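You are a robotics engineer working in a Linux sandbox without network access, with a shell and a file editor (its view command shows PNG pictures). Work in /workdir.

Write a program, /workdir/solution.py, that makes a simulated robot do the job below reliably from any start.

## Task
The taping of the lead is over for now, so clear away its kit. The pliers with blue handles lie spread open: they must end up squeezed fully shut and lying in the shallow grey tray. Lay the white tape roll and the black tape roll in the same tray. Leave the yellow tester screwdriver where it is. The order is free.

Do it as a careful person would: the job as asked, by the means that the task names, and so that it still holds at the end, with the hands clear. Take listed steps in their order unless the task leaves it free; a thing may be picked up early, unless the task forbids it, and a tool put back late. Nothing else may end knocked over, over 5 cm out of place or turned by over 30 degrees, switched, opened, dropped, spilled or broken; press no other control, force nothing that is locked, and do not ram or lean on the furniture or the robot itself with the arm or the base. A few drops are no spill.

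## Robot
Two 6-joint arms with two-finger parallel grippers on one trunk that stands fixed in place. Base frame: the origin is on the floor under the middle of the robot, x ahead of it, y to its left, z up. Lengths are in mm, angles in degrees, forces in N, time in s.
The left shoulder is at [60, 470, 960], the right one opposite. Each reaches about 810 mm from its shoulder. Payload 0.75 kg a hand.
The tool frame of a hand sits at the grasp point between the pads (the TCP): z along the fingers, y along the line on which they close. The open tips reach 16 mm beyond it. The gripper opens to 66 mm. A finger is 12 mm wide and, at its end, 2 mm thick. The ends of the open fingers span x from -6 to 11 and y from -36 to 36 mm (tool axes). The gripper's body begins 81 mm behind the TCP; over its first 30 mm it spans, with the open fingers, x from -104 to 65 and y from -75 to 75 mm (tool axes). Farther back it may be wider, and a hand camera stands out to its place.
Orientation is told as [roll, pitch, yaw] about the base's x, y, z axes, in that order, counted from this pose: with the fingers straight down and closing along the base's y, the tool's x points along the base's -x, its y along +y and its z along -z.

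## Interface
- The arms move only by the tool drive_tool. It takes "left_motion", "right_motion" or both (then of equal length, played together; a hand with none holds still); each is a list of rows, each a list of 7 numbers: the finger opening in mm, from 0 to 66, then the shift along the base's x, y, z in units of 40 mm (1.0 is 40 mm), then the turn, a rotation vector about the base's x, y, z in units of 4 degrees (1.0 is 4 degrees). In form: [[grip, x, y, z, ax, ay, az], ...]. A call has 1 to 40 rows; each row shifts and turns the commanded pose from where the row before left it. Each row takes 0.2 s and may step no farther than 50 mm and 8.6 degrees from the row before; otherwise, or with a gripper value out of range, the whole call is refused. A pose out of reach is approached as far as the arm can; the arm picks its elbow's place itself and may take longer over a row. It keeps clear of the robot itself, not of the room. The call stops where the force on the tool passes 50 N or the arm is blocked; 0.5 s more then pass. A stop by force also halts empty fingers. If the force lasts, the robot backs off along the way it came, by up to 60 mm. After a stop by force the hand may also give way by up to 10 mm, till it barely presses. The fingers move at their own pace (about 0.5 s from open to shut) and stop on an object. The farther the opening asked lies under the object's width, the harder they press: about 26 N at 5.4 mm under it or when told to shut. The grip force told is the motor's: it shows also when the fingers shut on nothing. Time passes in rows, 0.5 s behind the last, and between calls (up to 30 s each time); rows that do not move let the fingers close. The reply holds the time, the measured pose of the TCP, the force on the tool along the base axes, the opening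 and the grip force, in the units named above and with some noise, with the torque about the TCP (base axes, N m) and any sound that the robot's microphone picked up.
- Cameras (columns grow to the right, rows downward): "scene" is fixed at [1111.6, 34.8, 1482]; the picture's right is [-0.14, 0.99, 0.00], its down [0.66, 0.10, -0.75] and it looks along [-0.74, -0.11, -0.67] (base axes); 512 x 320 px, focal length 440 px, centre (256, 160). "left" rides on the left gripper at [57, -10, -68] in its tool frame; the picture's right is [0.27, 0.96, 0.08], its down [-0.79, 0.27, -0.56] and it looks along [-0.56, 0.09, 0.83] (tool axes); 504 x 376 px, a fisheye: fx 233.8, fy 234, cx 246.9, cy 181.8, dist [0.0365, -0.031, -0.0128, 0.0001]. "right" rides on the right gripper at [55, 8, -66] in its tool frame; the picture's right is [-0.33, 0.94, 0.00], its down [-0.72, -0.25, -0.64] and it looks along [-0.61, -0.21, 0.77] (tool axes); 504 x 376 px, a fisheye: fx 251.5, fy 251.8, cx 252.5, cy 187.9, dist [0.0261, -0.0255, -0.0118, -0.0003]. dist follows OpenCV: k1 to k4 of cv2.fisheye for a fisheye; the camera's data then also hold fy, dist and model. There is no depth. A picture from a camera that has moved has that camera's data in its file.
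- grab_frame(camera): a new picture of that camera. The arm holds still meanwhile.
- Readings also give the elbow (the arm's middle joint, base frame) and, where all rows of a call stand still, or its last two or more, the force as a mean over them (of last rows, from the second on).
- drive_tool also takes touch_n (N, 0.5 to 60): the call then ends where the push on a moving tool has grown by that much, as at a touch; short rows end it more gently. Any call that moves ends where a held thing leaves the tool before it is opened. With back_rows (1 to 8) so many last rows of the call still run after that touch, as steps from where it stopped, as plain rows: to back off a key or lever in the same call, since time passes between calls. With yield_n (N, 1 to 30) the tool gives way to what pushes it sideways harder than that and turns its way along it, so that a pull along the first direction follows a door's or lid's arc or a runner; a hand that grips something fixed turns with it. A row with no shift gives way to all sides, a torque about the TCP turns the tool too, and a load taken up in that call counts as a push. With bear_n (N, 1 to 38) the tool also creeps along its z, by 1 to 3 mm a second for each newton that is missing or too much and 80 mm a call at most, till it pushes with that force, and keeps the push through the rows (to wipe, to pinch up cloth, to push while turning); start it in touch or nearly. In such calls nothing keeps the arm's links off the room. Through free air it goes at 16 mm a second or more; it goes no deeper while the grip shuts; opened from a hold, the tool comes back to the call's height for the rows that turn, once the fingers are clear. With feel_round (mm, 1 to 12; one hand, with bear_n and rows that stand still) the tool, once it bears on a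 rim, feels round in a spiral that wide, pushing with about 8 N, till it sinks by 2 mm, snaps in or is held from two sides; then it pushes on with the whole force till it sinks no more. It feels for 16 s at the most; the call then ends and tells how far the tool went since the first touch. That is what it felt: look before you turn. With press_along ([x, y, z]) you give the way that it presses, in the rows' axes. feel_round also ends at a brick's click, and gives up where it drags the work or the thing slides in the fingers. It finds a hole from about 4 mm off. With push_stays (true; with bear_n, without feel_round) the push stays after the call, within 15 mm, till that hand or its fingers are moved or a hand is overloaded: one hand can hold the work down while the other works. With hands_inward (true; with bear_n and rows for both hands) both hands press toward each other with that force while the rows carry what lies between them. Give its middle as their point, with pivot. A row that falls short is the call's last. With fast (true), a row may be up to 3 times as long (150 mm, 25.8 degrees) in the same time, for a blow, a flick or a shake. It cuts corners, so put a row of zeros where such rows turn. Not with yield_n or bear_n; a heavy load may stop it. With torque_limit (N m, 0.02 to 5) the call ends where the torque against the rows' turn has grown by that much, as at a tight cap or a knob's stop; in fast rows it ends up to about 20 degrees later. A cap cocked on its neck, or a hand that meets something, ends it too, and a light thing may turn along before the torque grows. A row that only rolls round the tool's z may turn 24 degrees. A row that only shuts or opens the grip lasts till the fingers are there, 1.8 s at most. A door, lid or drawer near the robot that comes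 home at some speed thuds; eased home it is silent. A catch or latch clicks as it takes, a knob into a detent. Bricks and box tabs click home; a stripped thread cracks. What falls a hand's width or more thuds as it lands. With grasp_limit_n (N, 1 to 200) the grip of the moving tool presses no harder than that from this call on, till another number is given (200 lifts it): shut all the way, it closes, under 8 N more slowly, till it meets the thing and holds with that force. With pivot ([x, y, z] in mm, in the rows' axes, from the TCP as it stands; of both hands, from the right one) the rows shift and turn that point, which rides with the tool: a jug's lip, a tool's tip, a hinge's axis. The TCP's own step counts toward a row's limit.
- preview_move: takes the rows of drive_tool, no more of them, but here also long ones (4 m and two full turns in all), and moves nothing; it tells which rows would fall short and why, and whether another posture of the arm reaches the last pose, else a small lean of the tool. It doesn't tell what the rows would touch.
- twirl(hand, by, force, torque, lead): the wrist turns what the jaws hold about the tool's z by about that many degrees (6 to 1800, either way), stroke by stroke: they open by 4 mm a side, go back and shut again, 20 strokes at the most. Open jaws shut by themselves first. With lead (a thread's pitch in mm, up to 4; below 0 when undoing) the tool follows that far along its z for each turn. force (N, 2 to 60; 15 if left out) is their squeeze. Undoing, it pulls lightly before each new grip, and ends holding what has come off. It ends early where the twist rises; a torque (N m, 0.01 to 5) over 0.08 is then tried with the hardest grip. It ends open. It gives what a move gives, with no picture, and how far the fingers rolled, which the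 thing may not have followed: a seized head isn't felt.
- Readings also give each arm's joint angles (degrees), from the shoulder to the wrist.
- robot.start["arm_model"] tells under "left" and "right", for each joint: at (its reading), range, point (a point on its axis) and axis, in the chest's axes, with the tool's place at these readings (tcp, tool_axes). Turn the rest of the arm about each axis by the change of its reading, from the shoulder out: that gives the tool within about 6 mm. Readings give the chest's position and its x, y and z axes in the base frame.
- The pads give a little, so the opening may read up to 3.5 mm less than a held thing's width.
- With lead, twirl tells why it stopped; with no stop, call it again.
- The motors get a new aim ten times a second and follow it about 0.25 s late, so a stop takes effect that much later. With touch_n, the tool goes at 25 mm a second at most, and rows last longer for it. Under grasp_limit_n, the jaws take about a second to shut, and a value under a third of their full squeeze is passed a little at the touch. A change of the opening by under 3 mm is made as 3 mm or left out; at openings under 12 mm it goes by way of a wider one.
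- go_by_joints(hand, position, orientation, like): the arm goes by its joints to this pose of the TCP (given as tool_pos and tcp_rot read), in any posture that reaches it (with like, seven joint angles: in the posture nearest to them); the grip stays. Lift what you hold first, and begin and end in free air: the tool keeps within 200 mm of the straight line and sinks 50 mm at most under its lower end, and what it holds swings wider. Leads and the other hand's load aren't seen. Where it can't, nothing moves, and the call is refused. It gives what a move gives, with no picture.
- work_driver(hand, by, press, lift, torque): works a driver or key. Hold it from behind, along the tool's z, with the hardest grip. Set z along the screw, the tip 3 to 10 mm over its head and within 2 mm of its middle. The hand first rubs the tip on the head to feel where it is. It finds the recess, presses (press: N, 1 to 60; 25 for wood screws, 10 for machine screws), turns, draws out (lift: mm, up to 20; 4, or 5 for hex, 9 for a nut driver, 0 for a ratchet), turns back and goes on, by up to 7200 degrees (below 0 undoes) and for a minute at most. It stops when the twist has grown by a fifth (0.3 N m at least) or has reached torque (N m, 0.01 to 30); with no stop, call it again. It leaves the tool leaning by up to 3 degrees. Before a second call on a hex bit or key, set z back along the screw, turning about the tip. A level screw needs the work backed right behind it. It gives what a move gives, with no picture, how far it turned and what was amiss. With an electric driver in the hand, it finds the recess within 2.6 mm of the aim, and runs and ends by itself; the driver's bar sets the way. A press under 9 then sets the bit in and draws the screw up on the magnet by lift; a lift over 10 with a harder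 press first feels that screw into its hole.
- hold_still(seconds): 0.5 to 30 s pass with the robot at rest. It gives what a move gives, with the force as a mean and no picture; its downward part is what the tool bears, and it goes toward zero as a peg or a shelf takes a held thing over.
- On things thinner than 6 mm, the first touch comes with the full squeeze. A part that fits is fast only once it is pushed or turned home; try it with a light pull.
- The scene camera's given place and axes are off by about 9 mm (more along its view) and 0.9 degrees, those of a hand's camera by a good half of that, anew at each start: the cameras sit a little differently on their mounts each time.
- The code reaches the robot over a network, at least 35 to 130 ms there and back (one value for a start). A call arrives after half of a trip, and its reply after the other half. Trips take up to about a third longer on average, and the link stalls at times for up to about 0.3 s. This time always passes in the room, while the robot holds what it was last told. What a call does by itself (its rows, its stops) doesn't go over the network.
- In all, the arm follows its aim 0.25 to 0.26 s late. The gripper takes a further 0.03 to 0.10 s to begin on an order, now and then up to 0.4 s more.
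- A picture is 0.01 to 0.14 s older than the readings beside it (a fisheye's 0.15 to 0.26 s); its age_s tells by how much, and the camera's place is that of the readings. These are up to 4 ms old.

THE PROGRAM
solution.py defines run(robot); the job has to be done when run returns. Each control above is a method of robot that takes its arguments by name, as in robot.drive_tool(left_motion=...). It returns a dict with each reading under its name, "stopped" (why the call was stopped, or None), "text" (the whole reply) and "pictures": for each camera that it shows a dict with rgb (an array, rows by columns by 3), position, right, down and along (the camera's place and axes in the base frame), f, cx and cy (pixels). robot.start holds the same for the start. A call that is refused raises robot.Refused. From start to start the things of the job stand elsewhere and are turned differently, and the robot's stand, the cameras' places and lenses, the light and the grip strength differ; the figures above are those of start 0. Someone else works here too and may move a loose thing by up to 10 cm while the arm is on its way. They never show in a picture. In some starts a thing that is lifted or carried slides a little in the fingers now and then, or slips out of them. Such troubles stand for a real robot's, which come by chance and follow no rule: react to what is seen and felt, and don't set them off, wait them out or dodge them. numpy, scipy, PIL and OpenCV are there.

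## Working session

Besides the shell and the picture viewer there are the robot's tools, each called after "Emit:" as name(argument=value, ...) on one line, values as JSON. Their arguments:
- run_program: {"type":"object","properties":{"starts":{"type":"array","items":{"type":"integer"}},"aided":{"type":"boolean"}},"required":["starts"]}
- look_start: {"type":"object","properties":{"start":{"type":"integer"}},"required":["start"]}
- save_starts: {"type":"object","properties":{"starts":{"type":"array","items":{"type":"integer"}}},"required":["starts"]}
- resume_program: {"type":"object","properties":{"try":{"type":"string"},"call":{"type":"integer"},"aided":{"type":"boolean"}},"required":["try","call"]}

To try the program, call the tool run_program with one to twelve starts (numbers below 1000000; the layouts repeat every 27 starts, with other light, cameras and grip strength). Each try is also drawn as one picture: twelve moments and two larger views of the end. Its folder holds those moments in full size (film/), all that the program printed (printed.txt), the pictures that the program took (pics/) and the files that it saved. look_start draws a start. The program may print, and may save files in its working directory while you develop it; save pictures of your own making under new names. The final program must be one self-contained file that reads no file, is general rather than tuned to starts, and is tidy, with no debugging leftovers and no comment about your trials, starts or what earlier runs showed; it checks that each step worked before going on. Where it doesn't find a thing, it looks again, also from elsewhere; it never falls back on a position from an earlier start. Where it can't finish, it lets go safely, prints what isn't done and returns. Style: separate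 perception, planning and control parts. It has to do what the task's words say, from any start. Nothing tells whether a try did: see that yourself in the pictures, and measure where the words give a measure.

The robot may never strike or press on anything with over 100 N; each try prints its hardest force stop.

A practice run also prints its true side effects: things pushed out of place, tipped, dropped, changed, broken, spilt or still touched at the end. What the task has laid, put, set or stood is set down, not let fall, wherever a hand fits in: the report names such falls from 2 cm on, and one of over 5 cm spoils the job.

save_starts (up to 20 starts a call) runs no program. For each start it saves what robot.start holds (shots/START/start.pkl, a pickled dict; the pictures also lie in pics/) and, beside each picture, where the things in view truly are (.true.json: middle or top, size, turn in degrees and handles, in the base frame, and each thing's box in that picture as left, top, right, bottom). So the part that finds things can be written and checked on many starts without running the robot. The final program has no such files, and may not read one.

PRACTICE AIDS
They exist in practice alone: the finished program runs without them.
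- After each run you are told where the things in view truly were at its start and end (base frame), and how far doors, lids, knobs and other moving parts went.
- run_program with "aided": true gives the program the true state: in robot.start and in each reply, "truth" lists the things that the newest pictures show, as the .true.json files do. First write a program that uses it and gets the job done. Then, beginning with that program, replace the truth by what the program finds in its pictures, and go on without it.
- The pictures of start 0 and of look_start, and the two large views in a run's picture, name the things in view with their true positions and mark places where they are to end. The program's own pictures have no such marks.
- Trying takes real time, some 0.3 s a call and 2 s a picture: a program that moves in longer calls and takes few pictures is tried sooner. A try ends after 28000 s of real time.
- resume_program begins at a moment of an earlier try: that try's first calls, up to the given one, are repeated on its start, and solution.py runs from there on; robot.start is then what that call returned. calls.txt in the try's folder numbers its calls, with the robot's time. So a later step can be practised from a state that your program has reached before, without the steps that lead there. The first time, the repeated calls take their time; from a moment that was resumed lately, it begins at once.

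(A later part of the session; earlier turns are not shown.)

```bash
cd /workdir && cat src/d_things.py
```

```text
# ---- The things. Each model has a usual size, and a scale that is measured. -----------

@dataclass(frozen=True)
class Tray:
    middle: np.ndarray          # of its underside
    yaw: float                  # bearing of its length
    size: np.ndarray            # outer length and width
    score: float = 0.0
    sides_seen: int = 0

    USUAL_SIZE = np.array([243.0, 203.0])
    WALL = 3.0

    @property
    def height(self):
        return 0.05 * self.size.sum()

    @property
    def floor(self):
        return self.middle[2] + self.WALL

    def corners(self, inset=0.0, height=0.0):
        signs = np.array([[1, -1], [1, 1], [-1, 1], [-1, -1]])
        return self.middle + at_height(signs * (self.size / 2 - inset), height) @ turn("z", self.yaw).T

    def room(self, points):
        """How far points lie within the walls; negative for those outside."""
        local = (points - self.middle) @ turn("z", self.yaw)
        return np.min(self.size / 2 - self.WALL - np.abs(local[..., :2]), axis=-1)

    def outline(self, eye):
        """Both edges of the four dark bands that the walls make for a camera at eye."""
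        outer = [self.corners(0.0, 0.0), self.corners(0.0, self.height)]
        inner = [self.corners(self.WALL, self.WALL), self.corners(self.WALL, self.height)]
        pieces = []
        for side in range(4):
            ends = [side, (side + 1) % 4]
            faces_eye = int(heading(self.yaw + 90 * side) @ (eye - outer[0][side])[:2] > 0)
            pieces += [strokes(*outer[1 - faces_eye][ends], 24), strokes(*inner[faces_eye][ends[::-1]], 16)[2:-2]]
        return np.concatenate(pieces)


@dataclass(frozen=True, kw_only=True)
class Thing:
    name: str
    middle: np.ndarray          # on its underside, about where it is gripped
    yaw: float = 0.0
    lean: tuple = LEVEL         # rotation vector about x and y
    propped: bool = False       # whether it rests on the tray's rim or on another thing
    scale: float = 1.0
    score: float = 0.0

    SURE_SCORE = {"pliers": 0.78, "white roll": 0.66, "black roll": 0.56}

    @property
    def is_sure(self):
        return self.score > self.SURE_SCORE[self.name]

    @property
    def is_possible(self):
        return abs(self.scale - 1) < 0.22 and length(self.lean) < 60.0

    @property
    def attitude(self):
        return from_rotvec([*self.lean, 0.0]) @ turn("z", self.yaw)

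    @property
    def height(self):
        return self.USUAL_HEIGHT * self.scale

    def posed(self, middle, attitude):
        lean = Rotation.align_vectors([attitude[:, 2]], [UP])[0]
        yaw = bearing(lean.inv().apply(attitude[:, 0]))
        return replace(self, middle=middle, yaw=float(yaw), lean=lean.as_rotvec(degrees=True)[:2])

    def taken_along(self, old_tray, tray):
        """The thing where it is after the tray that it lies in has moved."""
        spin = tray.yaw - old_tray.yaw
        middle = tray.middle + turn("z", spin) @ (self.middle - old_tray.middle)
        return replace(self, middle=middle, yaw=self.yaw + spin)

    def distance_to(self, other):
        """How far any part of it lies from the same part of the other."""
        return length(self.discs()[0] - other.discs()[0]).max()

    def gap_to(self, other):
        (centres, radii), (other_centres, other_radii) = self.discs(), other.discs()
        return np.min(length((centres[:, None] - other_centres)[..., :2]) - radii[:, None] - other_radii)

    def highest_underside(self):
        centres, radii = self.discs()
        return np.max(centres[:, 2] + radii * np.sin(np.radians(length(self.lean)))) - self.height / 2

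    def hull(self):
        """Balls that enclose the thing: their centres and radii."""
        centres, radii = self.discs()
        return centres, radii + 4.0


@dataclass(frozen=True, kw_only=True)
class Roll(Thing):
    glow: float = 0.0           # how much lighter it looks against its ground than against the bench

    waist = (0.0, 0.0)          # where it is gripped, in its own frame
    GRIP_LEVELS = (0.5,)        # shares of its height at which leaning fingers must have reached that place
    USUAL_RADIUS, USUAL_HEIGHT, USUAL_LEAN = 24.5, 17.3, 28.0
    TRAY_GLOW, HALO = 0.35, -0.25
    VARIES = {"glow": 0.05}     # what is fitted besides place and size, with its usual error
    # Radii of the hole and of the core as shares of the roll's; then the log brightness, against the
    # bench, of the ground in the hole, and of the tape's face, the core's face, the inner and outer wall.
    LOOKS = {"white roll": (0.66, 0.725, -0.5, (0.37, -1.0, -1.2, -0.15)),
             "black roll": (0.815, 0.885, -0.35, (-0.75, 0.3, -0.55, -1.1))}

    @property
    def radius(self):
        return self.USUAL_RADIUS * self.scale

    def discs(self):
        """The footprint as discs: their centres and radii."""
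        return (self.middle + self.attitude[:, 2] * self.height / 2)[None], np.array([self.radius])

    def patch(self, blur):
        """Where to compare model and picture: spokes across the roll's upper face."""
        return self.ring(max(0.65 - blur / 9, 0.1), min(1.12 + blur / 8, 1.6))

    def ring(self, inner, outer):
        """Points in the plane of the upper face, between two shares of the radius."""
        spokes = heading(np.arange(0, 360, 3))[:, None] * np.linspace(inner, outer, 26)[:, None]
        return self.middle + at_height(spokes * self.radius, self.height) @ self.attitude.T

    def is_likely(self, view):
        """The white roll's face is much lighter than its hole; the black roll's pattern is fainter."""
        face, hole = (np.median(self.seen(view, self.ring(*shares))) for shares in ((0.78, 0.96), (0.3, 0.62)))
        if self.name == "white roll":
            return self.score > 0.81 and face - hole > 0.62
        return self.score > 0.42 and face - hole < 0.58

    @staticmethod
    def seen(view, points):
        return sample(view.light, view.project(points))

    @staticmethod
    def pattern(spokes):
        """The edges along the spokes, at an even contrast all round."""
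        spokes = ndimage.uniform_filter1d(spokes - ndimage.gaussian_filter1d(spokes, 4.0), 5, axis=0)
        power = ndimage.uniform_filter1d(np.mean(spokes ** 2, axis=1), 11)
        return spokes / np.sqrt(power[:, None] + 0.0005)

    def render(self, eye, points, blur):
        """The log brightness that a camera at eye sees in the direction of each point."""
        hole, core, ground, shades = self.LOOKS[self.name]
        tape_face, core_face, inner, outer = np.add(shades, self.glow)
        attitude = self.attitude
        eye, rays = (eye - self.middle) @ attitude, (points - eye) @ attitude
        top, foot = (eye[:2] + rays[..., :2] * (height - eye[2]) / rays[..., 2:] for height in (self.height, 0.0))
        way = foot - top
        share = np.clip(-np.sum(top * way, axis=-1) / (np.sum(way * way, axis=-1) + 1e-9), 0, 1)

        def within(offsets, part):
            return 0.5 + 0.5 * np.tanh((part * self.radius - length(offsets)) / blur)

        nearest = top + share[..., None] * way
        around = self.HALO * np.exp(-np.maximum(length(nearest) - self.radius, 0.0) / 5.0)
        rings = [around + (outer - around) * within(nearest, 1.0), tape_face, core_face,
                 inner + (ground - inner) * within(foot, hole)]
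        return rings[0] + sum((inside - outside) * within(top, part)
                              for outside, inside, part in zip(rings, rings[1:], (1.0, core, hole)))


def ball_chain(knots, count):
    """Evenly spaced balls (x, y, radius) through the given ones."""
    knots = np.array(knots, float)
    run = np.r_[0.0, np.cumsum(length(np.diff(knots[:, :2], axis=0)))]
    return np.stack([np.interp(np.linspace(0, run[-1], count), run, knot) for knot in knots.T], axis=1)


@dataclass(frozen=True, kw_only=True)
class Pliers(Thing):
    """Their yaw is the bearing from the jaws to the handles."""
    name: str = "pliers"
    spread: float = 0.0         # angle by which they stand open

    # The shut pliers as balls: distance behind the pivot, distance off the middle line, radius.
    HANDLE = np.vstack([ball_chain([[36, 9.6, 5.7], [42, 9.6, 6.0], [52, 11.6, 5.9], [64, 15.8, 7.0],
                                    [80, 19.7, 6.9], [100, 23.4, 7.2], [125, 23.0, 6.7], [151.3, 21.9, 5.7]], 30),
                        ball_chain([[37.4, 10.9, 7.7], [33.9, 19.1, 3.8]], 4)])
    HEAD = ball_chain([[-43, 0, 6], [-20, 0, 13], [0, 0, 14], [25, 0, 12]], 7)
    GRIP = 40.0                 # how far behind the pivot their middle lies
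    GRIP_LEVELS = (0.4, 0.9)
    USUAL_HEIGHT, USUAL_LEAN = 15.0, 12.0
    VARIES = {"yaw": 6.0, "spread": 8.0}

    @property
    def is_possible(self):
        return super().is_possible and -8.0 < self.spread < 40.0

    @property
    def is_shut(self):
        return self.spread < 3.0

    @property
    def waist(self):
        """The grip lies just behind the handles' guards, which swing back as the pliers shut."""
        return np.array([np.interp(self.spread, (0.0, 22.0), (8.0, 0.0)), 0.0]) * self.scale

    @property
    def head(self):
        """The root of the jaws."""
        return np.array([-self.GRIP - 6.0, 0.0]) * self.scale

    def swung(self, angle):
        """The pliers once their head is pushed aside: they turn about a point between the handles."""
        shift = 60.0 * self.scale * (heading(self.yaw) - heading(self.yaw + angle))
        return replace(self, middle=self.middle + at_height(shift, 0.0), yaw=self.yaw + angle)

    def discs(self, with_head=True):
        """Centres and radii of the balls that make up the pliers, or only their blue handles."""
        half = self.HANDLE @ turn("z", self.spread / 2).T
        balls = np.vstack([half, half * [1, -1, 1]] + ([self.HEAD] if with_head else []))
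        local = at_height((balls[:, :2] - [self.GRIP, 0.0]) * self.scale, self.height / 2)
        return self.middle + local @ self.attitude.T, balls[:, 2] * self.scale

    def patch(self, blur):
        """Where to compare model and picture: points on and around the handles."""
        centres, _ = self.discs(with_head=False)
        grid = centres.mean(axis=0) + level_grid((0, 0), 100, 1.0 + blur / 2, 0.0) @ self.attitude.T
        return grid[cKDTree(centres).query(grid)[0] < 13 + 3 * blur][:, None]

    def is_likely(self, view):
        return self.score > 0.7

    @staticmethod
    def seen(view, points):
        """From 0 for the ground's colour to 1 for the handles'."""
        blue = sample(view.blue, view.project(points))
        full = max(np.percentile(blue, 92), 0.3)
        none = max(np.percentile(blue, 25), 0.0)
        return np.clip(((blue - none) / max(full - none, 0.15) - 0.15) / 0.7, 0, 1)

    @staticmethod
    def pattern(values):
        return (values - values.mean()) / (values.std() + 1e-3)

    def render(self, eye, points, blur):
        """1 where a camera at eye sees a handle in the direction of a point, else 0."""
        return render_balls(*self.discs(with_head=False), eye, points, blur)


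def render_balls(centres, radii, eye, points, blur):
    rays = (points - eye) / length(points - eye)[..., None]
    offsets = centres - eye
    misses = np.sqrt(np.maximum(np.sum(offsets ** 2, axis=1) - (rays @ offsets.T) ** 2, 0.0))
    return 0.5 + 0.5 * np.tanh(np.max(radii - misses, axis=-1) / blur)


def peaks(scores, count, apart, least):
    """Indices of the highest local maxima of a map."""
    found = np.argwhere((scores == ndimage.maximum_filter(scores, apart)) & (scores > least))
    return [tuple(index) for index in sorted(found, key=lambda index: -scores[tuple(index)])[:count]]


def match_template(image, template, faint):
    """Correlation of a square template centred on each cell; low where the image's contrast is faint."""
    template = (template - template.mean()) / template.std() / template.size
    variance = ndimage.uniform_filter(image ** 2, len(template)) - ndimage.uniform_filter(image, len(template)) ** 2
    return cv2.filter2D(image, -1, template, borderType=cv2.BORDER_REFLECT) / np.sqrt(variance + faint ** 2)


def fit_tray(views, tray, resize=False, doubt=15.0):
    """The tray near where it is thought to be; its score is 0 unless the sides in sight fix its place.

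    With resize its size is measured. Otherwise small errors of scale, height and tilt are allowed
    for, so that a far side, seen at a flat angle, doesn't shift the tray much.
    """
    def model(values):
        return Tray(at_height(values[:2], tray.middle[2]), values[2], values[3:] if resize else tray.size)

    def outline(values, view):
        pieces = model(values).outline(view.position)
        if resize:
            return pieces
        pieces = pieces + values[3] * (pieces - model(values).middle) + values[4] * UP
        return view.pivot + (pieces - view.pivot) @ from_rotvec([*values[5:], 0.0])

    start = np.r_[tray.middle[:2], tray.yaw, tray.size if resize else np.zeros(4)]
    spread = np.r_[doubt, doubt, 0.4 * doubt, [15.0, 15.0] if resize else [0.02, 5.0, 1.5, 1.5]] / 3
    values, in_sight, on_edge = fit_outline(views, outline, start, spread, np.geomspace(25.0, 2.0, 5))
    in_sight, on_edge = (flags.reshape(4, -1).sum(axis=1) for flags in (in_sight, on_edge))
    seen, missing = on_edge >= np.maximum(0.35 * in_sight, 6), on_edge < 0.35 * in_sight - 3
    fixed = seen[::2].any() and seen[1::2].any() and not missing.any()
    return replace(model(values), score=fixed * on_edge.sum() / (in_sight.sum() + 10), sides_seen=seen.sum())


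def find_tray(view, near, reach, size=None):
    """Search the level of near for a dark rectangle with walls; None if there is none."""
    step = 4.0
    grid = level_grid(near, reach + 170, step, near[2] + 11)
    light, seen = top_view(view, view.light, grid)
    slopes = [ndimage.gaussian_filter(light, 1.0, order) * ndimage.binary_erosion(seen, iterations=2)
              for order in ((0, 1), (1, 0))]
    usual, least, most = (Tray.USUAL_SIZE, 0.42, 0.64) if size is None else (size, 0.49, 0.57)
    guesses = []
    for yaw in range(0, 180, 4):
        spin = cv2.getRotationMatrix2D(((len(grid) - 1) / 2,) * 2, yaw, 1.0)
        total, halves = 0.0, []
        for axis in (0, 1):
            across, along = (np.tensordot(heading(yaw + 90 * k), slopes, 1) for k in (axis, axis + 1))
            edges = np.sign(across) * np.clip(np.abs(across) - 2 * np.abs(along), 0, 0.08) / 0.08
            edges = cv2.warpAffine(edges.astype(np.float32), spin, edges.shape)
            edges = ndimage.uniform_filter1d(edges, int(0.8 * usual[1 - axis] / step), axis=axis)
            tried = np.arange(int(least * usual[axis] / step), int(most * usual[axis] / step))
            pairs = np.array([np.roll(edges, -half, 1 - axis) - np.roll(edges, half, 1 - axis)
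                              for half in tried])
            total = total + pairs.max(axis=0)
            halves.append(tried[pairs.argmax(axis=0)])
        for row, column in peaks(total, 2, 15, 1.0):
            cell = cv2.invertAffineTransform(spin) @ [column, row, 1.0]
            seen_size = 2 * step * np.array([half[row, column] for half in halves]) - 10.0
            guesses.append(Tray(at_height(grid[0, 0, :2] + step * cell, near[2]), yaw,
                                seen_size if size is None else size, total[row, column]))
    guesses.sort(key=lambda guess: -guess.score)
    fits = [fit_tray([view], guess, resize=size is None) for guess in guesses[:8]]
    fits = [fit for fit in fits if fit.score > 0.5 and fit.sides_seen >= (4 if size is None else 3)
            and np.all(np.abs(np.sort(fit.size) / np.sort(Tray.USUAL_SIZE) - 1) < 0.25)]
    return max(fits, key=lambda fit: fit.score, default=None)


def fit_rendering(views, thing, least_blur, hinges):
    """One round of fit_thing, with the model blurred by at least so many mm."""
    sights = []
    for view in views:
        blur = max(least_blur, 1.4 * view.pixel_size(thing.middle))
        points = thing.patch(blur)
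        in_sight = view.sees(points).all(axis=1)
        if in_sight.mean() > 0.3:
            sights.append((view, points[in_sight], blur))
        elif view is views[-1]:
            return replace(thing, score=0.0)

    def model(steps):
        varied = {name: getattr(thing, name) + error * step
                  for (name, error), step in zip(thing.VARIES.items(), steps[3:])}
        if len(hinges) == 0:
            return replace(thing, middle=thing.middle + [6, 6, 0] * steps[:3], scale=thing.scale + 0.05 * steps[2],
                           **varied)
        return replace(thing, middle=thing.middle + [6, 6, 4] * steps[:3],
                       lean=thing.lean + 6 * steps[-len(hinges):] @ hinges, **varied)

    def standard(parts):
        return np.concatenate([thing.pattern(part).ravel() / np.sqrt(part.size * len(parts)) for part in parts])

    def drawn(steps):
        trial = model(steps)
        return standard([trial.render(view.position, points, blur) for view, points, blur in sights])

    seen = standard([thing.seen(view, points) for view, points, _ in sights])
    steps = least_squares(lambda trial: np.r_[drawn(trial) - seen, 0.02 * trial],
                          np.zeros(3 + len(thing.VARIES) + len(hinges)), max_nfev=20, ftol=1e-3).x
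    return replace(model(steps), score=float(drawn(steps) @ seen))


def fit_thing(views, thing, hinges=()):
    """The thing near where it is thought to be; its score is 0 if the last view shows too little of it.

    Without hinges it is taken to lie flat on its level, and its size is measured.
    Otherwise its height is measured, and its lean about these level axes.
    """
    for blur in (2.5, 0.6):
        thing = fit_rendering(views, thing, blur, hinges)
    return thing if thing.is_possible else replace(thing, score=0.0)


def fit_propped(views, thing, wall_yaw):
    """The thing near where it is thought to be, though it may lie higher and lean any way."""
    face = thing.middle + thing.height * thing.attitude[:, 2]
    sight = views[-1].position - face
    guesses = [thing]
    if not (thing.propped and thing.is_sure):
        for lean in thing.USUAL_LEAN * heading(wall_yaw + np.arange(0, 360, 90)):
            under = face + 10.0 * sight / sight[2] - thing.height * replace(thing, lean=lean).attitude[:, 2]
            guesses.append(replace(thing, middle=under, lean=lean))
    return max((fit_thing(views, guess, np.eye(2)) for guess in guesses), key=lambda fit: fit.score)


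def find_rolls(view, name, near, reach):
    """All that looks like the named roll on the level of near."""
    step = np.clip(1.2 * view.pixel_size(near), 1.2, 2.0)
    half = int(38 / step)

    def detail(image):
        return np.tanh((image - blurred(image, 3.0)) / 0.2)

    usual = Roll(name=name, middle=near, glow=Roll.TRAY_GLOW / 3)
    grid = level_grid(near, reach + half * step, step, near[2] + usual.height)
    light, seen = top_view(view, view.light, grid)
    details, scales = detail(light) * seen, (0.88, 0.96, 1.04, 1.12)
    scores = np.zeros((len(scales),) + light.shape)
    tile = int(np.clip(0.3 * (view.position[2] - near[2]) / step, 20, 80))
    for row, column in product(range(half, len(grid) - half, tile), repeat=2):
        rows, columns = (slice(first, min(first + tile, len(grid) - half)) for first in (row, column))
        if seen[rows, columns].any():
            middle = grid[rows, columns].mean(axis=(0, 1))
            patch = details[rows.start - half:rows.stop + half, columns.start - half:columns.stop + half]
            for chart, scale in zip(scores, scales):
                template = replace(usual, middle=at_height(middle, near[2]), scale=scale).render(
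                    view.position, level_grid(middle, half * step, step, middle[2]), max(step, view.pixel_size(middle)))
                chart[rows, columns] = match_template(patch, detail(template), 0.2)[half:-half, half:-half]
    return [fit_thing([view], replace(usual, middle=at_height(grid[cell], near[2]),
                                      scale=scales[scores.argmax(axis=0)[cell]]))
            for cell in peaks(scores.max(axis=0), 8, half, 0.15)]


def find_pliers(view, near, reach):
    """All that looks like two blue handles, open or shut, on the level of near."""
    step = 3.0
    grid = level_grid(near, reach + 130, step, near[2] + Pliers.USUAL_HEIGHT / 2)
    blue, _ = top_view(view, view.blue, grid)
    blue = np.clip(blue, 0.1, 0.55)
    blue = ndimage.gaussian_filter(blue - ndimage.grey_opening(blue, 15), 1.2)
    guesses = []
    for yaw, spread in product(range(0, 360, 10), (0.0, 12.0, 25.0)):
        usual = Pliers(middle=at_height(-50 * heading(yaw), 0.0), yaw=yaw, spread=spread)
        template = usual.render(1e4 * UP, level_grid((0, 0), 96, step, 0.0), 5.0)
        scores = match_template(blue, template, 0.03)
        cell = np.unravel_index(scores.argmax(), scores.shape)
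        guesses.append(replace(usual, middle=at_height(grid[cell] + usual.middle, near[2]), score=scores[cell]))
    guesses.sort(key=lambda guess: -guess.score)
    turned = [guess for guess in guesses if abs(wrap(guess.yaw - guesses[0].yaw)) > 90]
    return [fit_thing([view], guess) for guess in guesses[:3] + turned[:1] if guess.score > 0.25]


def find_thing(view, name, near, reach):
    """Whatever looks a little like the named thing, the best first."""
    fits = find_pliers(view, near, reach) if name == "pliers" else find_rolls(view, name, near, reach)
    return sorted(fits, key=lambda fit: -fit.score)


class Workplace:
    """The tray and the things, where a hand's camera saw them last."""

    STRAY = 150.0       # how far from its last place a thing is sought
    TRUST = 0.12        # added to the score of a thing that is still where it was seen

    def __init__(self):
        self.tray = None
        self.things = {}
        self.lifted = {}        # the scales of the things that have been lifted, and so may no longer lie flat

    def others(self, name):
        return [thing for thing in self.things.values() if thing.name != name]

    def in_tray(self, thing):
        return self.tray.room(thing.middle) > 0

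    def is_by_wall(self, thing):
        centres, radii = thing.discs()
        return np.min(np.abs(self.tray.room(centres)) - radii) < 10

    def is_crowded(self, thing):
        return self.is_by_wall(thing) or any(thing.gap_to(other) < 2 for other in self.others(thing.name))

    def is_stowed(self, name):
        """Whether the thing lay flat within the tray's walls, and shut if it is the pliers."""
        thing = self.things.get(name)
        if thing is None or not thing.is_sure or thing.propped:
            return False
        centres, radii = thing.discs()
        return np.min(self.tray.room(centres) - radii) > -10 and (name != "pliers" or thing.is_shut)

    def measure_tray(self, views, near):
        """Find the tray and its size in views from above."""
        for view in views:
            tray = find_tray(view, at_height(near, views[-1].bench), self.STRAY)
            tray = tray and fit_tray(views, tray, resize=True)
            if tray and tray.score > 0.5:
                self.tray = tray
                return True
        return False

    def follow_tray(self, view, search=False, slack=0.0):
        """Note where the view shows the tray, if that differs by more than slack; what lies in it goes along.

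        The tray's score then tells whether the view showed it.
        """
        old = self.tray = replace(self.tray, middle=at_height(self.tray.middle, view.bench), score=0.0)
        tray = fit_tray([view], old, doubt=7.0)
        if tray.score < 0.55 and search:
            tray = find_tray(view, old.middle, self.STRAY, old.size) or tray
        if tray.score < 0.5:
            return
        self.tray = replace(tray, yaw=old.yaw + wrap(tray.yaw - old.yaw, 180))
        if length(self.tray.corners() - old.corners()).max() < slack:
            self.tray = replace(old, score=tray.score)
        self.things = {name: thing.taken_along(old, self.tray) if old.room(thing.middle) > 0 else thing
                       for name, thing in self.things.items()}

    def laid_flat(self, thing, bench):
        """The thing as it would lie on the bench or the tray's floor."""
        inside = self.in_tray(thing)
        middle = at_height(thing.middle, bench + inside * Tray.WALL)
        thing = replace(thing, middle=middle, lean=LEVEL, propped=False)
        return replace(thing, yaw=0.0, glow=inside * Roll.TRAY_GLOW) if isinstance(thing, Roll) else thing

    def follow(self, name, views, near):
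        """The thing as the last view shows it at its last place or, failing that, around near; else None."""
        for guess in self._guesses(name, views[-1], near):
            thing = self._fit(guess, views)
            if thing.is_sure:
                self.things[name] = thing
                return thing
        return None

    def _guesses(self, name, view, near):
        if name in self.things:
            yield self.things[name]
        found = find_thing(view, name, at_height(near, view.bench), self.STRAY)
        yield from [thing for thing in found if thing.is_likely(view)][:1]
        if name in self.lifted:
            yield from [replace(thing, propped=True, score=0.0) for thing in found if self.is_crowded(thing)
                        and all(length(thing.middle - other.middle) > 15 for other in self.others(name))][:4]

    def _fit(self, guess, views):
        """Fit the thing as lying flat, unless it may be propped up and two views show that it is."""
        bench = views[-1].bench
        flat = fit_thing(views[-1:], self.laid_flat(guess, bench))
        if guess is self.things.get(guess.name) and guess.is_sure and flat.distance_to(guess) < 12.0:
            flat = replace(flat, score=flat.score + self.TRUST)
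        start = flat if flat.is_sure and not guess.propped else guess
        if guess.name not in self.lifted or not self.is_crowded(start):
            return flat
        start = start if start.propped else self.laid_flat(start, bench)
        free = fit_propped(views[-2:], replace(start, scale=self.lifted[guess.name]), self.tray.yaw)
        if free.is_sure and free.highest_underside() > flat.middle[2] + 12.0:
            return replace(free, propped=True)
        return flat

    def lose(self, thing):
        """Note that the thing is about there, but has to be seen again."""
        self.things[thing.name] = replace(thing, score=0.0, propped=False)
        self.lifted.setdefault(thing.name, thing.scale)
```

```bash
cd /workdir && cat src/e_plan.py
```

```text
# ======================================================================================
# Planning
# ======================================================================================

CARRY_HEIGHT = 38.0     # of a carried thing's underside over the bench: well over the tray's rim
RELAY_COST = 8.0        # of putting a thing down on the way, for the other arm to take over
SLIDE_COST = 3.0        # of shifting the pliers on the bench before they are picked up
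# The gripper's body in the tool frame.
HAND_BODY = np.array([*product((-25, 25), (-75, -40, 0, 40, 75), (-81, -111)),
                      *product((-104, -65), (-28, 28), (-81, -130))], float)


def beyond(value, limit, unit):
    """A cost that grows with the square of how far a value passes its limit."""
    return (np.maximum(value - limit, 0.0) / unit) ** 2


class Kinematics:
    """One arm with its elbow up. Its joints: swing, shoulder lift, elbow bend and the wrist's three."""

    TOOL_ON_STRAIGHT_WRIST = turn("y", 90.0)

    def __init__(self, model, chest):
        shoulder, elbow, wrist = np.array(model["point"])[[1, 3, 5]]
        self.shoulder = shoulder + chest
        self.upper, self.fore = length(elbow - shoulder), length(wrist - elbow)
        self.hand = length(model["tcp"] - wrist)

    def wrist(self, position, rotation):
        """The wrist's middle, from the shoulder."""
        return position - self.hand * rotation[..., 2] - self.shoulder

    def joints(self, position, rotation):
        wrist = self.wrist(position, rotation)
        span = length(wrist)
        at_shoulder, at_wrist = (np.degrees(np.arccos(np.clip((a * a + span ** 2 - b * b) / (2 * a * span), -1, 1)))
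                                 for a, b in ((self.upper, self.fore), (self.fore, self.upper)))
        swing, rise = bearing(wrist), np.degrees(np.arcsin(wrist[..., 2] / span))
        bent = turn("y", rise - at_wrist) @ turn("z", -swing) @ rotation @ self.TOOL_ON_STRAIGHT_WRIST.T
        return np.stack([swing, rise + at_shoulder, at_shoulder + at_wrist,
                         np.degrees(np.arctan2(bent[..., 1, 0], -bent[..., 2, 0])),
                         np.degrees(np.arccos(np.clip(bent[..., 0, 0], -1, 1))),
                         np.degrees(np.arctan2(bent[..., 0, 1], bent[..., 0, 2]))], axis=-1)

    def pose(self, joints):
        upper = turn("z", joints[0]) @ turn("y", -joints[1])
        fore = upper @ turn("y", joints[2])
        tool = fore @ turn("x", joints[3]) @ turn("y", joints[4]) @ turn("x", joints[5])
        position = self.shoulder + self.upper * upper[:, 0] + self.fore * fore[:, 0] + self.hand * tool[:, 0]
        return position, tool @ self.TOOL_ON_STRAIGHT_WRIST

    def strain(self, position, rotation):
        """0 for an easy pose, more near full stretch, a straight wrist or a joint's end; inf past them."""
        swing, lift, bend, roll, pitch, twist = np.moveaxis(self.joints(position, rotation), -1, 0)
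        spare = self.upper + self.fore - length(self.wrist(position, rotation))
        cost = (beyond(-spare, -45, 15) + beyond(-spare, -24, 4) + beyond(-pitch, -28, 8) + beyond(-lift, -18, 5)
                + beyond(abs(roll), 35, 20) + beyond(abs(twist), 120, 30) + (twist / 200) ** 2)
        possible = ((spare > 9) & (lift > 12) & (bend < 155) & (pitch > 12) & (pitch < 120)
                    & (abs(swing) < 120) & (abs(roll) < 85) & (abs(twist) < 167))
        return np.where(possible, cost, np.inf)

    def way(self, start, end, shares, loaded=False):
        """Poses between two: round the shoulder, at an even climb, never through the twist's dead end.

        A loaded hand turns its tilt along with its twist, which keeps the load level.
        """
        order = "ZXY" if loaded else "XYZ"

        def unfold(position, rotation):
            wrist = self.wrist(position, rotation)
            local = Rotation.from_matrix(turn("z", -bearing(wrist)) @ rotation @ FINGERS_DOWN)
            return np.r_[bearing(wrist), length(wrist[:2]), position[2], local.as_euler(order, degrees=True)]

        first, last = unfold(*start), unfold(*end)
        swing, radius, z, *angles = (first + np.outer(shares, last - first)).T
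        local = Rotation.from_euler(order, np.transpose(angles), degrees=True)
        rotations = turn("z", swing) @ local.as_matrix() @ FINGERS_DOWN
        xy = self.shoulder[:2] + radius[:, None] * heading(swing) + self.hand * rotations[:, :2, 2]
        return at_height(xy, z), rotations


@dataclass(frozen=True)
class Hold:
    """The tool's pose in the frame of the thing that it holds."""
    offset: np.ndarray
    rotation: np.ndarray

    @classmethod
    def astride(cls, thing, place, twist, pitch):
        """The pads on both sides of a place in the thing's frame, with the fingertips on the ground."""
        rotation = turn("z", twist) @ turn("y", -pitch) @ FINGERS_DOWN
        height = -np.min(FINGER_OUTLINE[2:4] @ rotation[2])
        levels = np.multiply(thing.GRIP_LEVELS, thing.height) - height - PAD_MIDDLE * rotation[2, 0]
        depth = min(levels / rotation[2, 2], key=lambda along: along * rotation[0, 2])
        return cls(at_height([*place, 0.0] - rotation @ [PAD_MIDDLE, 0.0, depth], height), rotation)

    @classmethod
    def of(cls, thing, position, rotation):
        return cls((position - thing.middle) @ thing.attitude, thing.attitude.T @ rotation)

    def pose(self, middle, yaw, lean=LEVEL):
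        attitude = from_rotvec([*lean, 0.0]) @ turn("z", yaw)
        return middle + attitude @ self.offset, attitude @ self.rotation

    def heeled(self, angle):
        """Stands in for this hold where the thing is tipped about its length by this angle."""
        return Hold(turn("x", angle) @ self.offset, turn("x", angle) @ self.rotation)

    def carried(self, thing, position, rotation):
        """The thing where it is when the tool has this pose."""
        attitude = rotation @ self.rotation.T
        return thing.posed(position - attitude @ self.offset, attitude)


class Surroundings:
    """What a hand has to keep off: the tray's walls, other things, unknown clutter, the robot's own deck."""

    STEP, REACH = 2.0, 600.0
    CLUTTER_HEIGHT = 75.0
    DECK_FRONT, DECK_TOP = 100.0, -40.0     # from a shoulder

    def __init__(self, workplace, thing, views=()):
        self.tray = tray = workplace.tray
        self.bench = tray.middle[2]
        self.grid = level_grid((tray.middle + thing.middle) / 2, self.REACH, self.STEP, self.bench)
        room = tray.room(self.grid)
        low = (np.abs(room + tray.WALL / 2) < tray.WALL / 2 + 0.5) | self._covered_by(workplace.others(thing.name))
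        self.low_gap = self._gap_to(low)
        bare, compared = bare_bench(views, self.grid)
        bare = (bare | (self._gap_to(self._covered_by([thing])) < 18)) & (room < 0)
        self.bare = ndimage.binary_closing(bare, iterations=5)
        explained = bare | (self.low_gap < 18) | (room > 0)
        self.clutter_gap = self._gap_to(ndimage.binary_opening(compared & ~explained, iterations=6))

    def _covered_by(self, things):
        mask = np.zeros(self.grid.shape[:2], np.uint8)
        for thing in things:
            for centre, radius in zip(*thing.discs()):
                cv2.circle(mask, self._cells(centre).tolist(), round(radius / self.STEP), 1, -1)
        return mask > 0

    def _gap_to(self, mask):
        return self.STEP * np.minimum(cv2.distanceTransform((~mask).astype(np.uint8), cv2.DIST_L2, 5), len(mask))

    def _cells(self, points):
        cells = np.rint((points[..., :2] - self.grid[0, 0, :2]) / self.STEP).astype(int)
        return np.clip(cells, 0, len(self.grid) - 1)

    def read(self, chart, points):
        cells = self._cells(points)
        return chart[cells[..., 1], cells[..., 0]]

    def room_for(self, thing):
        """How far the thing lies from the tray's walls and from the other things."""
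        centres, radii = thing.discs()
        return np.min(self.read(self.low_gap, centres) - radii)

    def hand_cost(self, arm, position, rotation, opening):
        """How tightly the hand fits at these poses; inf if the tray's wall stands between the fingers."""
        camera = arm.eye.seat - 8 * arm.eye.seat_axes[2] + 16 * np.vstack([np.eye(3), -np.eye(3)])
        shape = np.vstack([finger_corners(opening, -1), finger_corners(opening, 1), camera, HAND_BODY])
        points = position[:, None] + shape @ np.swapaxes(rotation, -1, -2)
        height = points[..., 2] - self.bench
        from_deck = points - arm.kinematics.shoulder - [self.DECK_FRONT, 0.0, self.DECK_TOP]
        low = np.maximum(self.read(self.low_gap, points), 2 * (height - self.tray.height))
        clutter = np.maximum(self.read(self.clutter_gap, points), height - self.CLUTTER_HEIGHT)
        deck = from_deck[..., [0, 2]].max(axis=-1)
        cost = (beyond(-low.min(axis=1), -12, 2) + beyond(-deck.min(axis=1), -15, 2)
                + beyond(-clutter.min(axis=1), -15, 5) + 0.5 * np.sum(np.minimum(low, clutter) < 1, axis=1)
                + beyond(-height[:, -len(camera) - len(HAND_BODY):].min(axis=1), -22, 3))
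        return np.where(self._astride_wall(position, rotation, opening), np.inf, cost)

    def _astride_wall(self, position, rotation, opening):
        tips = np.array([position + rotation @ [PAD_MIDDLE, side * (opening / 2 + 1), TIP_REACH] for side in (-1, 1)])
        room = self.tray.room(tips)
        return ((room.min(axis=0) < 0) & (room.max(axis=0) > -self.tray.WALL)
                & (tips[..., 2].max(axis=0) < self.bench + self.tray.height - 6))

    def tray_places(self, step):
        ticks = [np.arange(-(half // step), half // step + 1) * step for half in self.tray.size / 2 - 25]
        local = at_height(np.array(list(product(*ticks))), self.tray.WALL)
        return self.tray.middle + local @ turn("z", self.tray.yaw).T

    def tray_spots(self, thing):
        """Places and turns in which the thing lies free in the tray, and how tight each is."""
        yaws = self.tray.yaw + np.arange(0, 360, 15 if isinstance(thing, Roll) else 5)
        return self._spots(thing, self.tray_places(6), yaws, np.minimum(self.low_gap, self.tray.room(self.grid)), 4)

    def bench_spots(self, thing):
        """The same for bare bench, where a thing can be put down on its way."""
        gap = np.minimum(self.low_gap, self._gap_to(~self.bare))
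        return self._spots(thing, self.grid[::8, ::8][gap[::8, ::8] > 30], thing.yaw + np.arange(0, 360, 15), gap, 10)

    def _spots(self, thing, middles, yaws, gap, least):
        turned, radii = footprints(thing, yaws)
        room = np.array([np.min(self.read(gap, middles[:, None] + discs) - radii, axis=1) for discs in turned])
        which_yaw, which_middle = np.nonzero(room > least)
        return middles[which_middle], yaws[which_yaw], beyond(-room[room > least], -least - 12, 3)


def footprints(thing, yaws):
    """The thing's discs, from its middle, at each of these turns; and their radii."""
    centres, radii = thing.posed(np.zeros(3), np.eye(3)).discs()
    return centres @ np.swapaxes(turn("z", yaws), -1, -2), radii


def as_held(thing):
    """The thing as it is once the fingers have closed on it."""
    return replace(thing, spread=0.0) if isinstance(thing, Pliers) else thing


def grip_width(thing):
    """About what the fingers read when they hold the thing."""
    return 2 * thing.radius if isinstance(thing, Roll) else 38 * thing.scale


def release_opening(width):
    return min(width + 10.0, FULL_OPENING)


def cheapest(arm, poses, costs, surroundings, opening):
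    """The best of these poses of the hand: its whole cost and its index."""
    positions, rotations = poses
    costs = costs + np.maximum(arm.strain(positions, rotations), arm.strain(positions + CARRY_HEIGHT * UP, rotations))
    order = np.argsort(costs)
    best = (np.inf, None)
    for batch in np.array_split(order, 1 + len(order) // 600):
        if len(batch) == 0 or costs[batch[0]] >= best[0]:
            break
        totals = costs[batch] + surroundings.hand_cost(arm, positions[batch], rotations[batch], opening)
        if totals.min() < best[0]:
            best = (totals.min(), batch[totals.argmin()])
    return best


@dataclass(frozen=True)
class Transfer:
    cost: float
    arm: "Arm"
    hold: Hold = None
    pick_yaw: float = 0.0
    opening: float = FULL_OPENING
    goal: Thing = None
    kind: str = "to tray"       # or "relay" or "slide"


def awkwardness(pitch):
    return (pitch / 15) ** 2


def roll_costs(arm, places, surroundings):
    """How hard it is for the arm to lay a roll at each of these places."""
    roll = Roll(name="white roll", middle=places[0])
    costs = []
    for pitch, yaw in product((0, 15, 25, 35), range(0, 360, 20)):
        position, rotation = Hold.astride(roll, roll.waist, 0, pitch).pose(places, np.full(len(places), yaw))
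        costs.append(awkwardness(pitch) + arm.strain(position, rotation)
                     + surroundings.hand_cost(arm, position, rotation, release_opening(grip_width(roll))))
    room = surroundings.read(surroundings.low_gap, places) - roll.radius
    return np.min(costs, axis=0) + beyond(-room, -16, 3)


def leaving_room(thing, later_arms, arms, surroundings):
    """The spots in the tray, each dearer by how hard it leaves it for the arms that are yet to bring a roll."""
    middles, yaws, costs = surroundings.tray_spots(thing)
    places = surroundings.tray_places(12)
    discs, radii = footprints(thing, yaws)
    gaps = np.array([np.min(length((discs[:, ::3] + middles[:, None] - place)[..., :2]) - radii[::3], axis=1)
                     for place in places]) - Roll.USUAL_RADIUS
    between = beyond(-length(places[:, None] - places), -2 * Roll.USUAL_RADIUS - 22, 4)
    direct = {arm: roll_costs(arm, places, surroundings) for arm in arms}
    otherwise = np.minimum(np.min(list(direct.values()), axis=0), 100.0) + RELAY_COST
    total = np.zeros_like(gaps)
    for count, arm in enumerate(later_arms):
        if count:
            total = np.array([np.min(total + row[:, None], axis=0) for row in between])
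        total += np.minimum(direct[arm], otherwise)[:, None] + beyond(-gaps, -24, 4)
    extra = total.min(axis=0)
    return middles, yaws, costs + extra - extra.min(initial=np.inf)


def grips_at(arm, thing, place, twists, opening, surroundings):
    """The ways to take the thing at a place in its frame, as transfers without a goal; the easiest first."""
    yaws = np.arange(0.0, 360.0, 10.0) if isinstance(thing, Roll) else np.array([thing.yaw])
    found = []
    for twist, pitch in product(twists, range(-25, 45, 5)):
        hold = Hold.astride(thing, place, twist, pitch)
        positions, rotations = hold.pose(thing.middle, yaws, thing.lean)
        cant = np.degrees(np.arcsin(rotations[:, 2, 1]))
        costs = awkwardness(pitch) + abs(wrap(twist)) / 90 + (cant / 3) ** 2
        cost, best = cheapest(arm, (positions, rotations), costs, surroundings, opening)
        if cost < np.inf:
            found.append(Transfer(cost, arm, hold, yaws[best], opening))
    return sorted(found, key=lambda grip: grip.cost)


def lifting_grips(arm, thing, surroundings):
    if isinstance(thing, Roll):
        return grips_at(arm, thing, thing.waist, [0], FULL_OPENING, surroundings)
    opening = grip_width(thing) + 16.0 if thing.is_shut else FULL_OPENING
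    return grips_at(arm, thing, thing.waist, [0, 180], opening, surroundings)


def grip_cost(arm, thing, surroundings):
    return min((grip.cost for grip in lifting_grips(arm, thing, surroundings)), default=np.inf)


def plan_transfer(arm, thing, spots, surroundings):
    """The easiest way for this arm to bring the thing to one of the spots; its cost is inf if there is none.

    Pliers may be laid heeled over a little, which lengthens the reach.
    """
    middles, yaws, costs = spots
    heels = [0] if isinstance(thing, Roll) else [0, 5, -5, 10, -10]
    best = Transfer(np.inf, arm)
    for heel, grip in product(heels, lifting_grips(arm, thing, surroundings)):
        cost, hold = grip.cost + (heel / 4) ** 2, grip.hold
        if cost >= best.cost:
            continue
        cost, spot = cheapest(arm, hold.heeled(heel).pose(middles, yaws), cost + costs,
                              surroundings, release_opening(grip_width(thing)))
        if cost >= best.cost:
            continue
        goal = as_held(thing).posed(middles[spot], turn("z", yaws[spot]) @ turn("x", heel))
        height = surroundings.bench + CARRY_HEIGHT
        way = arm.kinematics.way(hold.pose(at_height(thing.middle, height), grip.pick_yaw),
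                                 hold.pose(at_height(goal.middle, height), goal.yaw, goal.lean),
                                 np.linspace(0.1, 0.9, 9), loaded=True)
        cost += np.mean(arm.strain(*way) + surroundings.hand_cost(arm, *way, grip_width(thing)))
        if cost < best.cost:
            best = replace(grip, cost=cost, goal=goal)
    return best


def handy_for(arm, thing, spots):
    """The spots, each dearer by how hard it is for this arm to reach the thing there."""
    middles, yaws, costs = spots
    twists = (0, 90, 180, 270) if isinstance(thing, Roll) else (0, 180)
    strains = [arm.strain(*Hold.astride(thing, thing.waist, twist, pitch).pose(middles, yaws)) + awkwardness(pitch)
               for twist, pitch in product(twists, (0, 15, -15))]
    return middles, yaws, costs + np.min(strains, axis=0)


def plan_relay(first, second, thing, surroundings):
    """The first arm's part in bringing the thing to the tray by way of a spot that both arms reach."""
    spots = handy_for(second, thing, surroundings.bench_spots(as_held(thing)))
    plan = plan_transfer(first, thing, spots, surroundings)
    if plan.cost == np.inf:
        return plan
    rest = plan_transfer(second, replace(plan.goal, lean=LEVEL), surroundings.tray_spots(plan.goal), surroundings)
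    return replace(plan, cost=plan.cost + rest.cost + RELAY_COST, kind="relay")


def plan_slide(arm, pliers, surroundings):
    """The easiest way to shift the pliers on the bench to where their handles are easy to grip."""
    plans = [replace(plan, cost=plan.cost + grip_cost(arm, plan.goal, surroundings) + SLIDE_COST, kind="slide")
             for plan in drags(arm, pliers, surroundings)[:1] + pushes(arm, pliers, surroundings)]
    return min(plans, key=lambda plan: plan.cost, default=Transfer(np.inf, arm))


def drags(arm, pliers, surroundings):
    """Ways to take the pliers by their head and draw them a short way; the easiest first."""
    middles, yaws, costs = handy_for(arm, as_held(pliers), surroundings.bench_spots(pliers))
    change = length((middles - pliers.middle)[:, :2]) + np.abs(wrap(yaws - pliers.yaw))
    middles, yaws, costs = (values[change < 110.0] for values in (middles, yaws, costs + change / 30.0))
    found = []
    for grip in grips_at(arm, pliers, pliers.head, [0, 180], 58.0, surroundings):
        cost, spot = cheapest(arm, grip.hold.pose(middles, yaws), grip.cost + costs, surroundings, 44.0)
        if cost < np.inf:
            found.append(replace(grip, cost=cost, goal=replace(as_held(pliers), middle=middles[spot], yaw=yaws[spot])))
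    return sorted(found, key=lambda drag: drag.cost)


def pushes(arm, pliers, surroundings):
    """Ways to set the fingertips beside the pliers' head and push it round."""
    room = min(surroundings.room_for(pliers), 12.0)
    found = []
    for side in (1, -1):
        starts = grips_at(arm, pliers, pliers.head + [0.0, side * 45.0], range(0, 360, 30), 14.0, surroundings)
        for goal in [pliers.swung(side * angle) for angle in (35.0, 45.0) if starts]:
            on_bench = surroundings.read(surroundings.bare, goal.middle + goal.attitude[:, :2] @ goal.head)
            risk = beyond(-surroundings.room_for(goal), -room, 2) + (1.0 if on_bench else 20.0)
            costs = [start.cost + risk + arm.strain(*start.hold.pose(goal.middle, goal.yaw)) for start in starts]
            found.append(replace(starts[np.argmin(costs)], cost=min(costs), goal=goal))
    return found


def meeting_place(arms, tray):
    """A place ahead of the robot, as far from one shoulder as from the other."""
    middle = np.mean([arm.kinematics.shoulder for arm in arms], axis=0)
    return at_height(middle + [290.0, 0.0, 0.0], tray.middle[2])


def renew_goal(arm, hold, goal, surroundings):
    """The best spot in the tray for the thing as it is held, close to the old goal if that will do."""
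    middles, yaws, costs = surroundings.tray_spots(goal)
    change = 0.15 * (length((middles - goal.middle)[:, :2]) + np.abs(wrap(yaws - goal.yaw)))
    poses = hold.pose(middles, yaws, goal.lean)
    _, best = cheapest(arm, poses, costs + change, surroundings, release_opening(arm.width))
    return goal if best is None else replace(goal, middle=middles[best], yaw=yaws[best])


def viewing_pose(arm, target, height, swing):
    """A pose from which the hand's camera has the target in clear sight, swung so many mm to the side."""
    away = target - arm.kinematics.shoulder
    distance = length(away[:2])
    direction = bearing(away) + np.degrees(swing / distance)
    radii, pitches = np.array(list(product(range(200, 700, 10), range(-20, 25, 5)))).T
    positions = at_height(arm.kinematics.shoulder[:2] + radii[:, None] * heading(direction), target[2] + height)
    rotations = turn("z", direction) @ turn("y", -pitches) @ FINGERS_DOWN
    sight = np.einsum("nij,ni->nj", rotations, target - positions) - arm.eye.seat
    off_fingers = np.degrees(np.arctan2(-sight[:, 0], sight[:, 2]))
    cost = (arm.strain(positions, rotations) + ((off_fingers - 17) / 6) ** 2 + (pitches / 12) ** 2
            + beyond(arm.kinematics.shoulder[0] - positions[:, 0], -190, 15))
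    return positions[cost.argmin()], rotations[cost.argmin()]


def arm_balls(kinematics, position, rotation):
    """Balls that cover an arm and its hand: their centres and radii."""
    swing, lift = kinematics.joints(position, rotation)[:2]
    elbow = kinematics.shoulder + kinematics.upper * (turn("z", swing) @ turn("y", -lift))[:, 0]
    corners = [kinematics.shoulder - 40 * UP, elbow, position - kinematics.hand * rotation[:, 2],
               position - 25 * rotation[:, 2]]
    links = np.vstack([np.linspace(a, b, 10) for a, b in zip(corners, corners[1:])])
    body = position + HAND_BODY @ rotation.T
    return np.vstack([links, body]), np.r_[np.full(len(links), 45.0), np.full(len(body), 25.0)]


def resting_pose(kinematics, height, eye, watched):
    """A pose close to the shoulder in which the arm hides the least of the watched points from eye."""
    outward = np.sign(kinematics.shoulder[1])
    poses = [(at_height(kinematics.shoulder[:2] + radius * heading(outward * swing), height),
              turn("z", outward * swing) @ FINGERS_DOWN)
             for radius, swing in ((230, 10), (230, 35), (230, -15), (380, 10), (380, 35))]

    def hidden(pose):
        centres, radii = arm_balls(kinematics, *pose)
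        return render_balls(centres, radii + 30.0, eye, watched, 10.0).mean()

    return min(poses, key=lambda pose: round(hidden(pose), 2))
```

```bash
cd /workdir && cat src/f_control.py
```

```text
# ======================================================================================
# Control
# ======================================================================================

class JointLag:
    """How far each soft joint rests behind its command: a sag, and friction against its last motion."""

    def __init__(self):
        friction = np.array([0.1, 1.1, 0.35, 0.15, 0.15, 0.2])
        self.state = np.stack([np.zeros(6), friction], axis=1)
        self.doubt = np.array([np.diag([0.5, 0.3 * value]) ** 2 for value in friction])
        self.limits = (0.3 * friction, 2.5 * friction)

    def expected(self, directions):
        return self.state[:, 0] + directions * self.state[:, 1]

    def forget_sag(self):
        self.doubt[:, 0, 0] += 0.5 ** 2

    def learn(self, directions, lags, travel):
        """One step of a Kalman filter for each joint that was driven."""
        self.doubt += np.diag([0.08 + 0.003 * travel, 0.02 + 0.0005 * travel]) ** 2
        for joint in np.flatnonzero(directions):
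            row, doubt = np.array([1.0, directions[joint]]), self.doubt[joint]
            gain = doubt @ row / (row @ doubt @ row + 0.08 ** 2)
            self.state[joint] += gain * (lags[joint] - row @ self.state[joint])
            self.doubt[joint] = doubt - np.outer(gain, row @ doubt)
        self.state[:, 1] = np.clip(self.state[:, 1], *self.limits)


class Arm:
    """One arm. Its poses are the true ones as far as its camera has found them."""

    def __init__(self, robot, name, bench):
        self.robot, self.name = robot, name
        self.kinematics = Kinematics(robot.start["arm_model"][name], np.array(robot.start["chest position"]))
        self._note(robot.start)
        picture = robot.start["pictures"][name]
        self.eye = HandEye(picture, self.position, self.read_rotation, bench)
        self.eye.take_in(picture, self.width)
        self.lag = JointLag()
        self.command = self.joints
        self.opening = FULL_OPENING

    def _note(self, reply):
        self.position = np.array(reply[f"{self.name}_tool_pos"], float)
        angles = reply[f"{self.name}_tcp_rot"]
        self.read_rotation = Rotation.from_euler("xyz", angles, degrees=True).as_matrix() @ FINGERS_DOWN
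        self.joints = self.kinematics.joints(self.position, self.read_rotation)
        self.width = reply[f"{self.name}_width"]
        self.force = np.array(reply[f"{self.name}_wrist_force"], float)

    @property
    def rotation(self):
        return from_rotvec(self.eye.skew) @ self.read_rotation

    @property
    def holds_something(self):
        return self.opening == 0.0 and self.width > 3.0

    def _as_read(self, rotation):
        return from_rotvec(-self.eye.skew) @ rotation

    def strain(self, position, rotation):
        return self.kinematics.strain(position, self._as_read(rotation))

    def distance_to(self, place):
        return length((place - self.kinematics.shoulder)[:2])

    def look(self, load=None):
        return self.eye.take_in(self.robot.grab_frame(camera=self.name)["pictures"][self.name], self.width, load)

    def _drive(self, commands, rest=1):
        """Send joint commands as rows, then stand still for some; False if the call was stopped."""
        rows = []
        poses = [self.kinematics.pose(joints) for joints in [self.command, *commands]]
        for (position, rotation), (next_position, next_rotation) in zip(poses, poses[1:]):
            shift, spin = next_position - position, to_rotvec(next_rotation @ rotation.T)
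            parts = int(max(length(shift) / 48, length(spin) / 8.3)) + 1
            rows += [[self.opening, *(shift / parts / 40), *(spin / parts / 4)]] * parts
        rows = np.array(rows + [[self.opening] + [0.0] * 6] * rest).tolist()
        for first in range(0, len(rows), 40):
            reply = self.robot.drive_tool(**{f"{self.name}_motion": rows[first:first + 40]})
            self._note(reply)
            if reply["stopped"]:
                print(f"{self.name} arm: {reply['stopped']}")
                self.command = self.joints
                self.lag.forget_sag()
                return False
        self.command = [self.command, *commands][-1]
        return True

    def _lead(self, aims, start):
        """Commands that run ahead of the aims by each joint's lag, and the joints' last directions."""
        commands, directions, mark, lead = [], np.zeros(6), start, self.command - start
        for aim in aims:
            moving = np.abs(aim - mark) > 0.06
            directions, mark = np.where(moving, np.sign(aim - mark), directions), np.where(moving, aim, mark)
            commands.append(aim + np.where(directions == 0, lead, self.lag.expected(directions)))
        return commands, directions

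    def _within_reach(self, position, rotation):
        """The position, drawn in toward the shoulder as far as the arm's reach demands."""
        inward = at_height(-heading(bearing(self.kinematics.wrist(position, rotation))), 0.0)
        goals = position + np.arange(0, 400, 2)[:, None] * inward
        spans = length(self.kinematics.wrist(goals, rotation))
        return goals[np.argmax(spans < self.kinematics.upper + self.kinematics.fore - 4)]

    def move(self, position, rotation=None, pace=30.0, within=6.0):
        """Go to a pose at so many mm a row, correcting till it is near enough; False if stopped."""
        rotation = self.read_rotation if rotation is None else self._as_read(rotation)
        position = self._within_reach(position, rotation)
        goal = (position, rotation)
        for _ in range(4):
            here = (self.position, self.read_rotation)
            positions, rotations = self.kinematics.way(here, goal, np.linspace(0, 1, 9), self.holds_something)
            travel = length(np.diff(positions, axis=0)).sum()
            spin = length(to_rotvec(rotations[1:] @ np.swapaxes(rotations[:-1], 1, 2))).sum()
            count = int(1.4 * max(travel, 4.5 * spin) / pace) + 1 + (travel > 6)
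            shares = np.arange(1, count + 1) / count
            eased = shares - 0.4 * np.sin(2 * np.pi * shares) / (2 * np.pi)
            aims = self.kinematics.joints(*self.kinematics.way(here, goal, eased, self.holds_something))
            commands, directions = self._lead(aims, self.joints)
            if not self._drive(commands):
                return False
            if np.abs(self.command - self.joints).max() > 6:
                self.command = self.joints + self.lag.expected(directions)      # the rows fell short
            else:
                self.lag.learn(directions, self.command - self.joints, travel + 2 * spin)
            askew = length(to_rotvec(rotation @ self.read_rotation.T))
            if length((position - self.position) * [1, 1, 0.6]) < within and askew < 1 + within / 3:
                break
        return True

    def lower(self, position, rotation, past=30.0):
        """Sink toward a pose, and at most so far past it, till something bears the hand; then ease off.

        Each joint keeps one direction, for it would jump if it were reversed.
        Returns how far above the pose the hand came to rest.
        """
        rotation = self._as_read(rotation)
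        start, drop = self.joints, max(self.position[2] - position[2], 10.0)
        travel = self.kinematics.joints(self._within_reach(position, rotation), rotation) - start
        directions = np.sign(travel) * (np.abs(travel) > 0.15)
        lead, least = self.command - start, self.lag.expected(0.6 * directions)
        lead = np.where(directions * (least - lead) > 0, least, lead)
        depth, above, stalls = 0.0, drop, 0
        while depth < drop + past:
            far, before = above > 10.0, self.joints
            step = 3.5 if far else 2.5
            depth += step
            aim = start + travel * depth / drop
            if not self._drive([aim + lead], rest=0):
                break
            stalls = stalls + 1 if depth > 8.0 and self.position[2] - position[2] > above - 0.4 * step else 0
            above = self.position[2] - position[2]
            if stalls > 1 and above - (drop - depth) > (7.5 if far else 3.5):
                self._drive([self.joints + self.lag.expected(np.array([0, -0.7, 0, 0, 0, 0]))], rest=0)
                break
            if far and stalls == 0:
                driven = (directions * (self.joints - before) > 0.05) | (directions * (aim - self.joints) > 0)
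                lead += 0.7 * driven * (aim - self.joints)
        return self.position[2] - position[2]

    def rise_to(self, height, pace=20.0):
        """Go straight up till the TCP is at least this high over the bench."""
        z = self.eye.bench + height
        return z < self.position[2] + 8.0 or self.move(at_height(self.position, z), pace=pace)

    def set_fingers(self, opening):
        self.opening = float(opening)
        self._drive([], rest=3)
```

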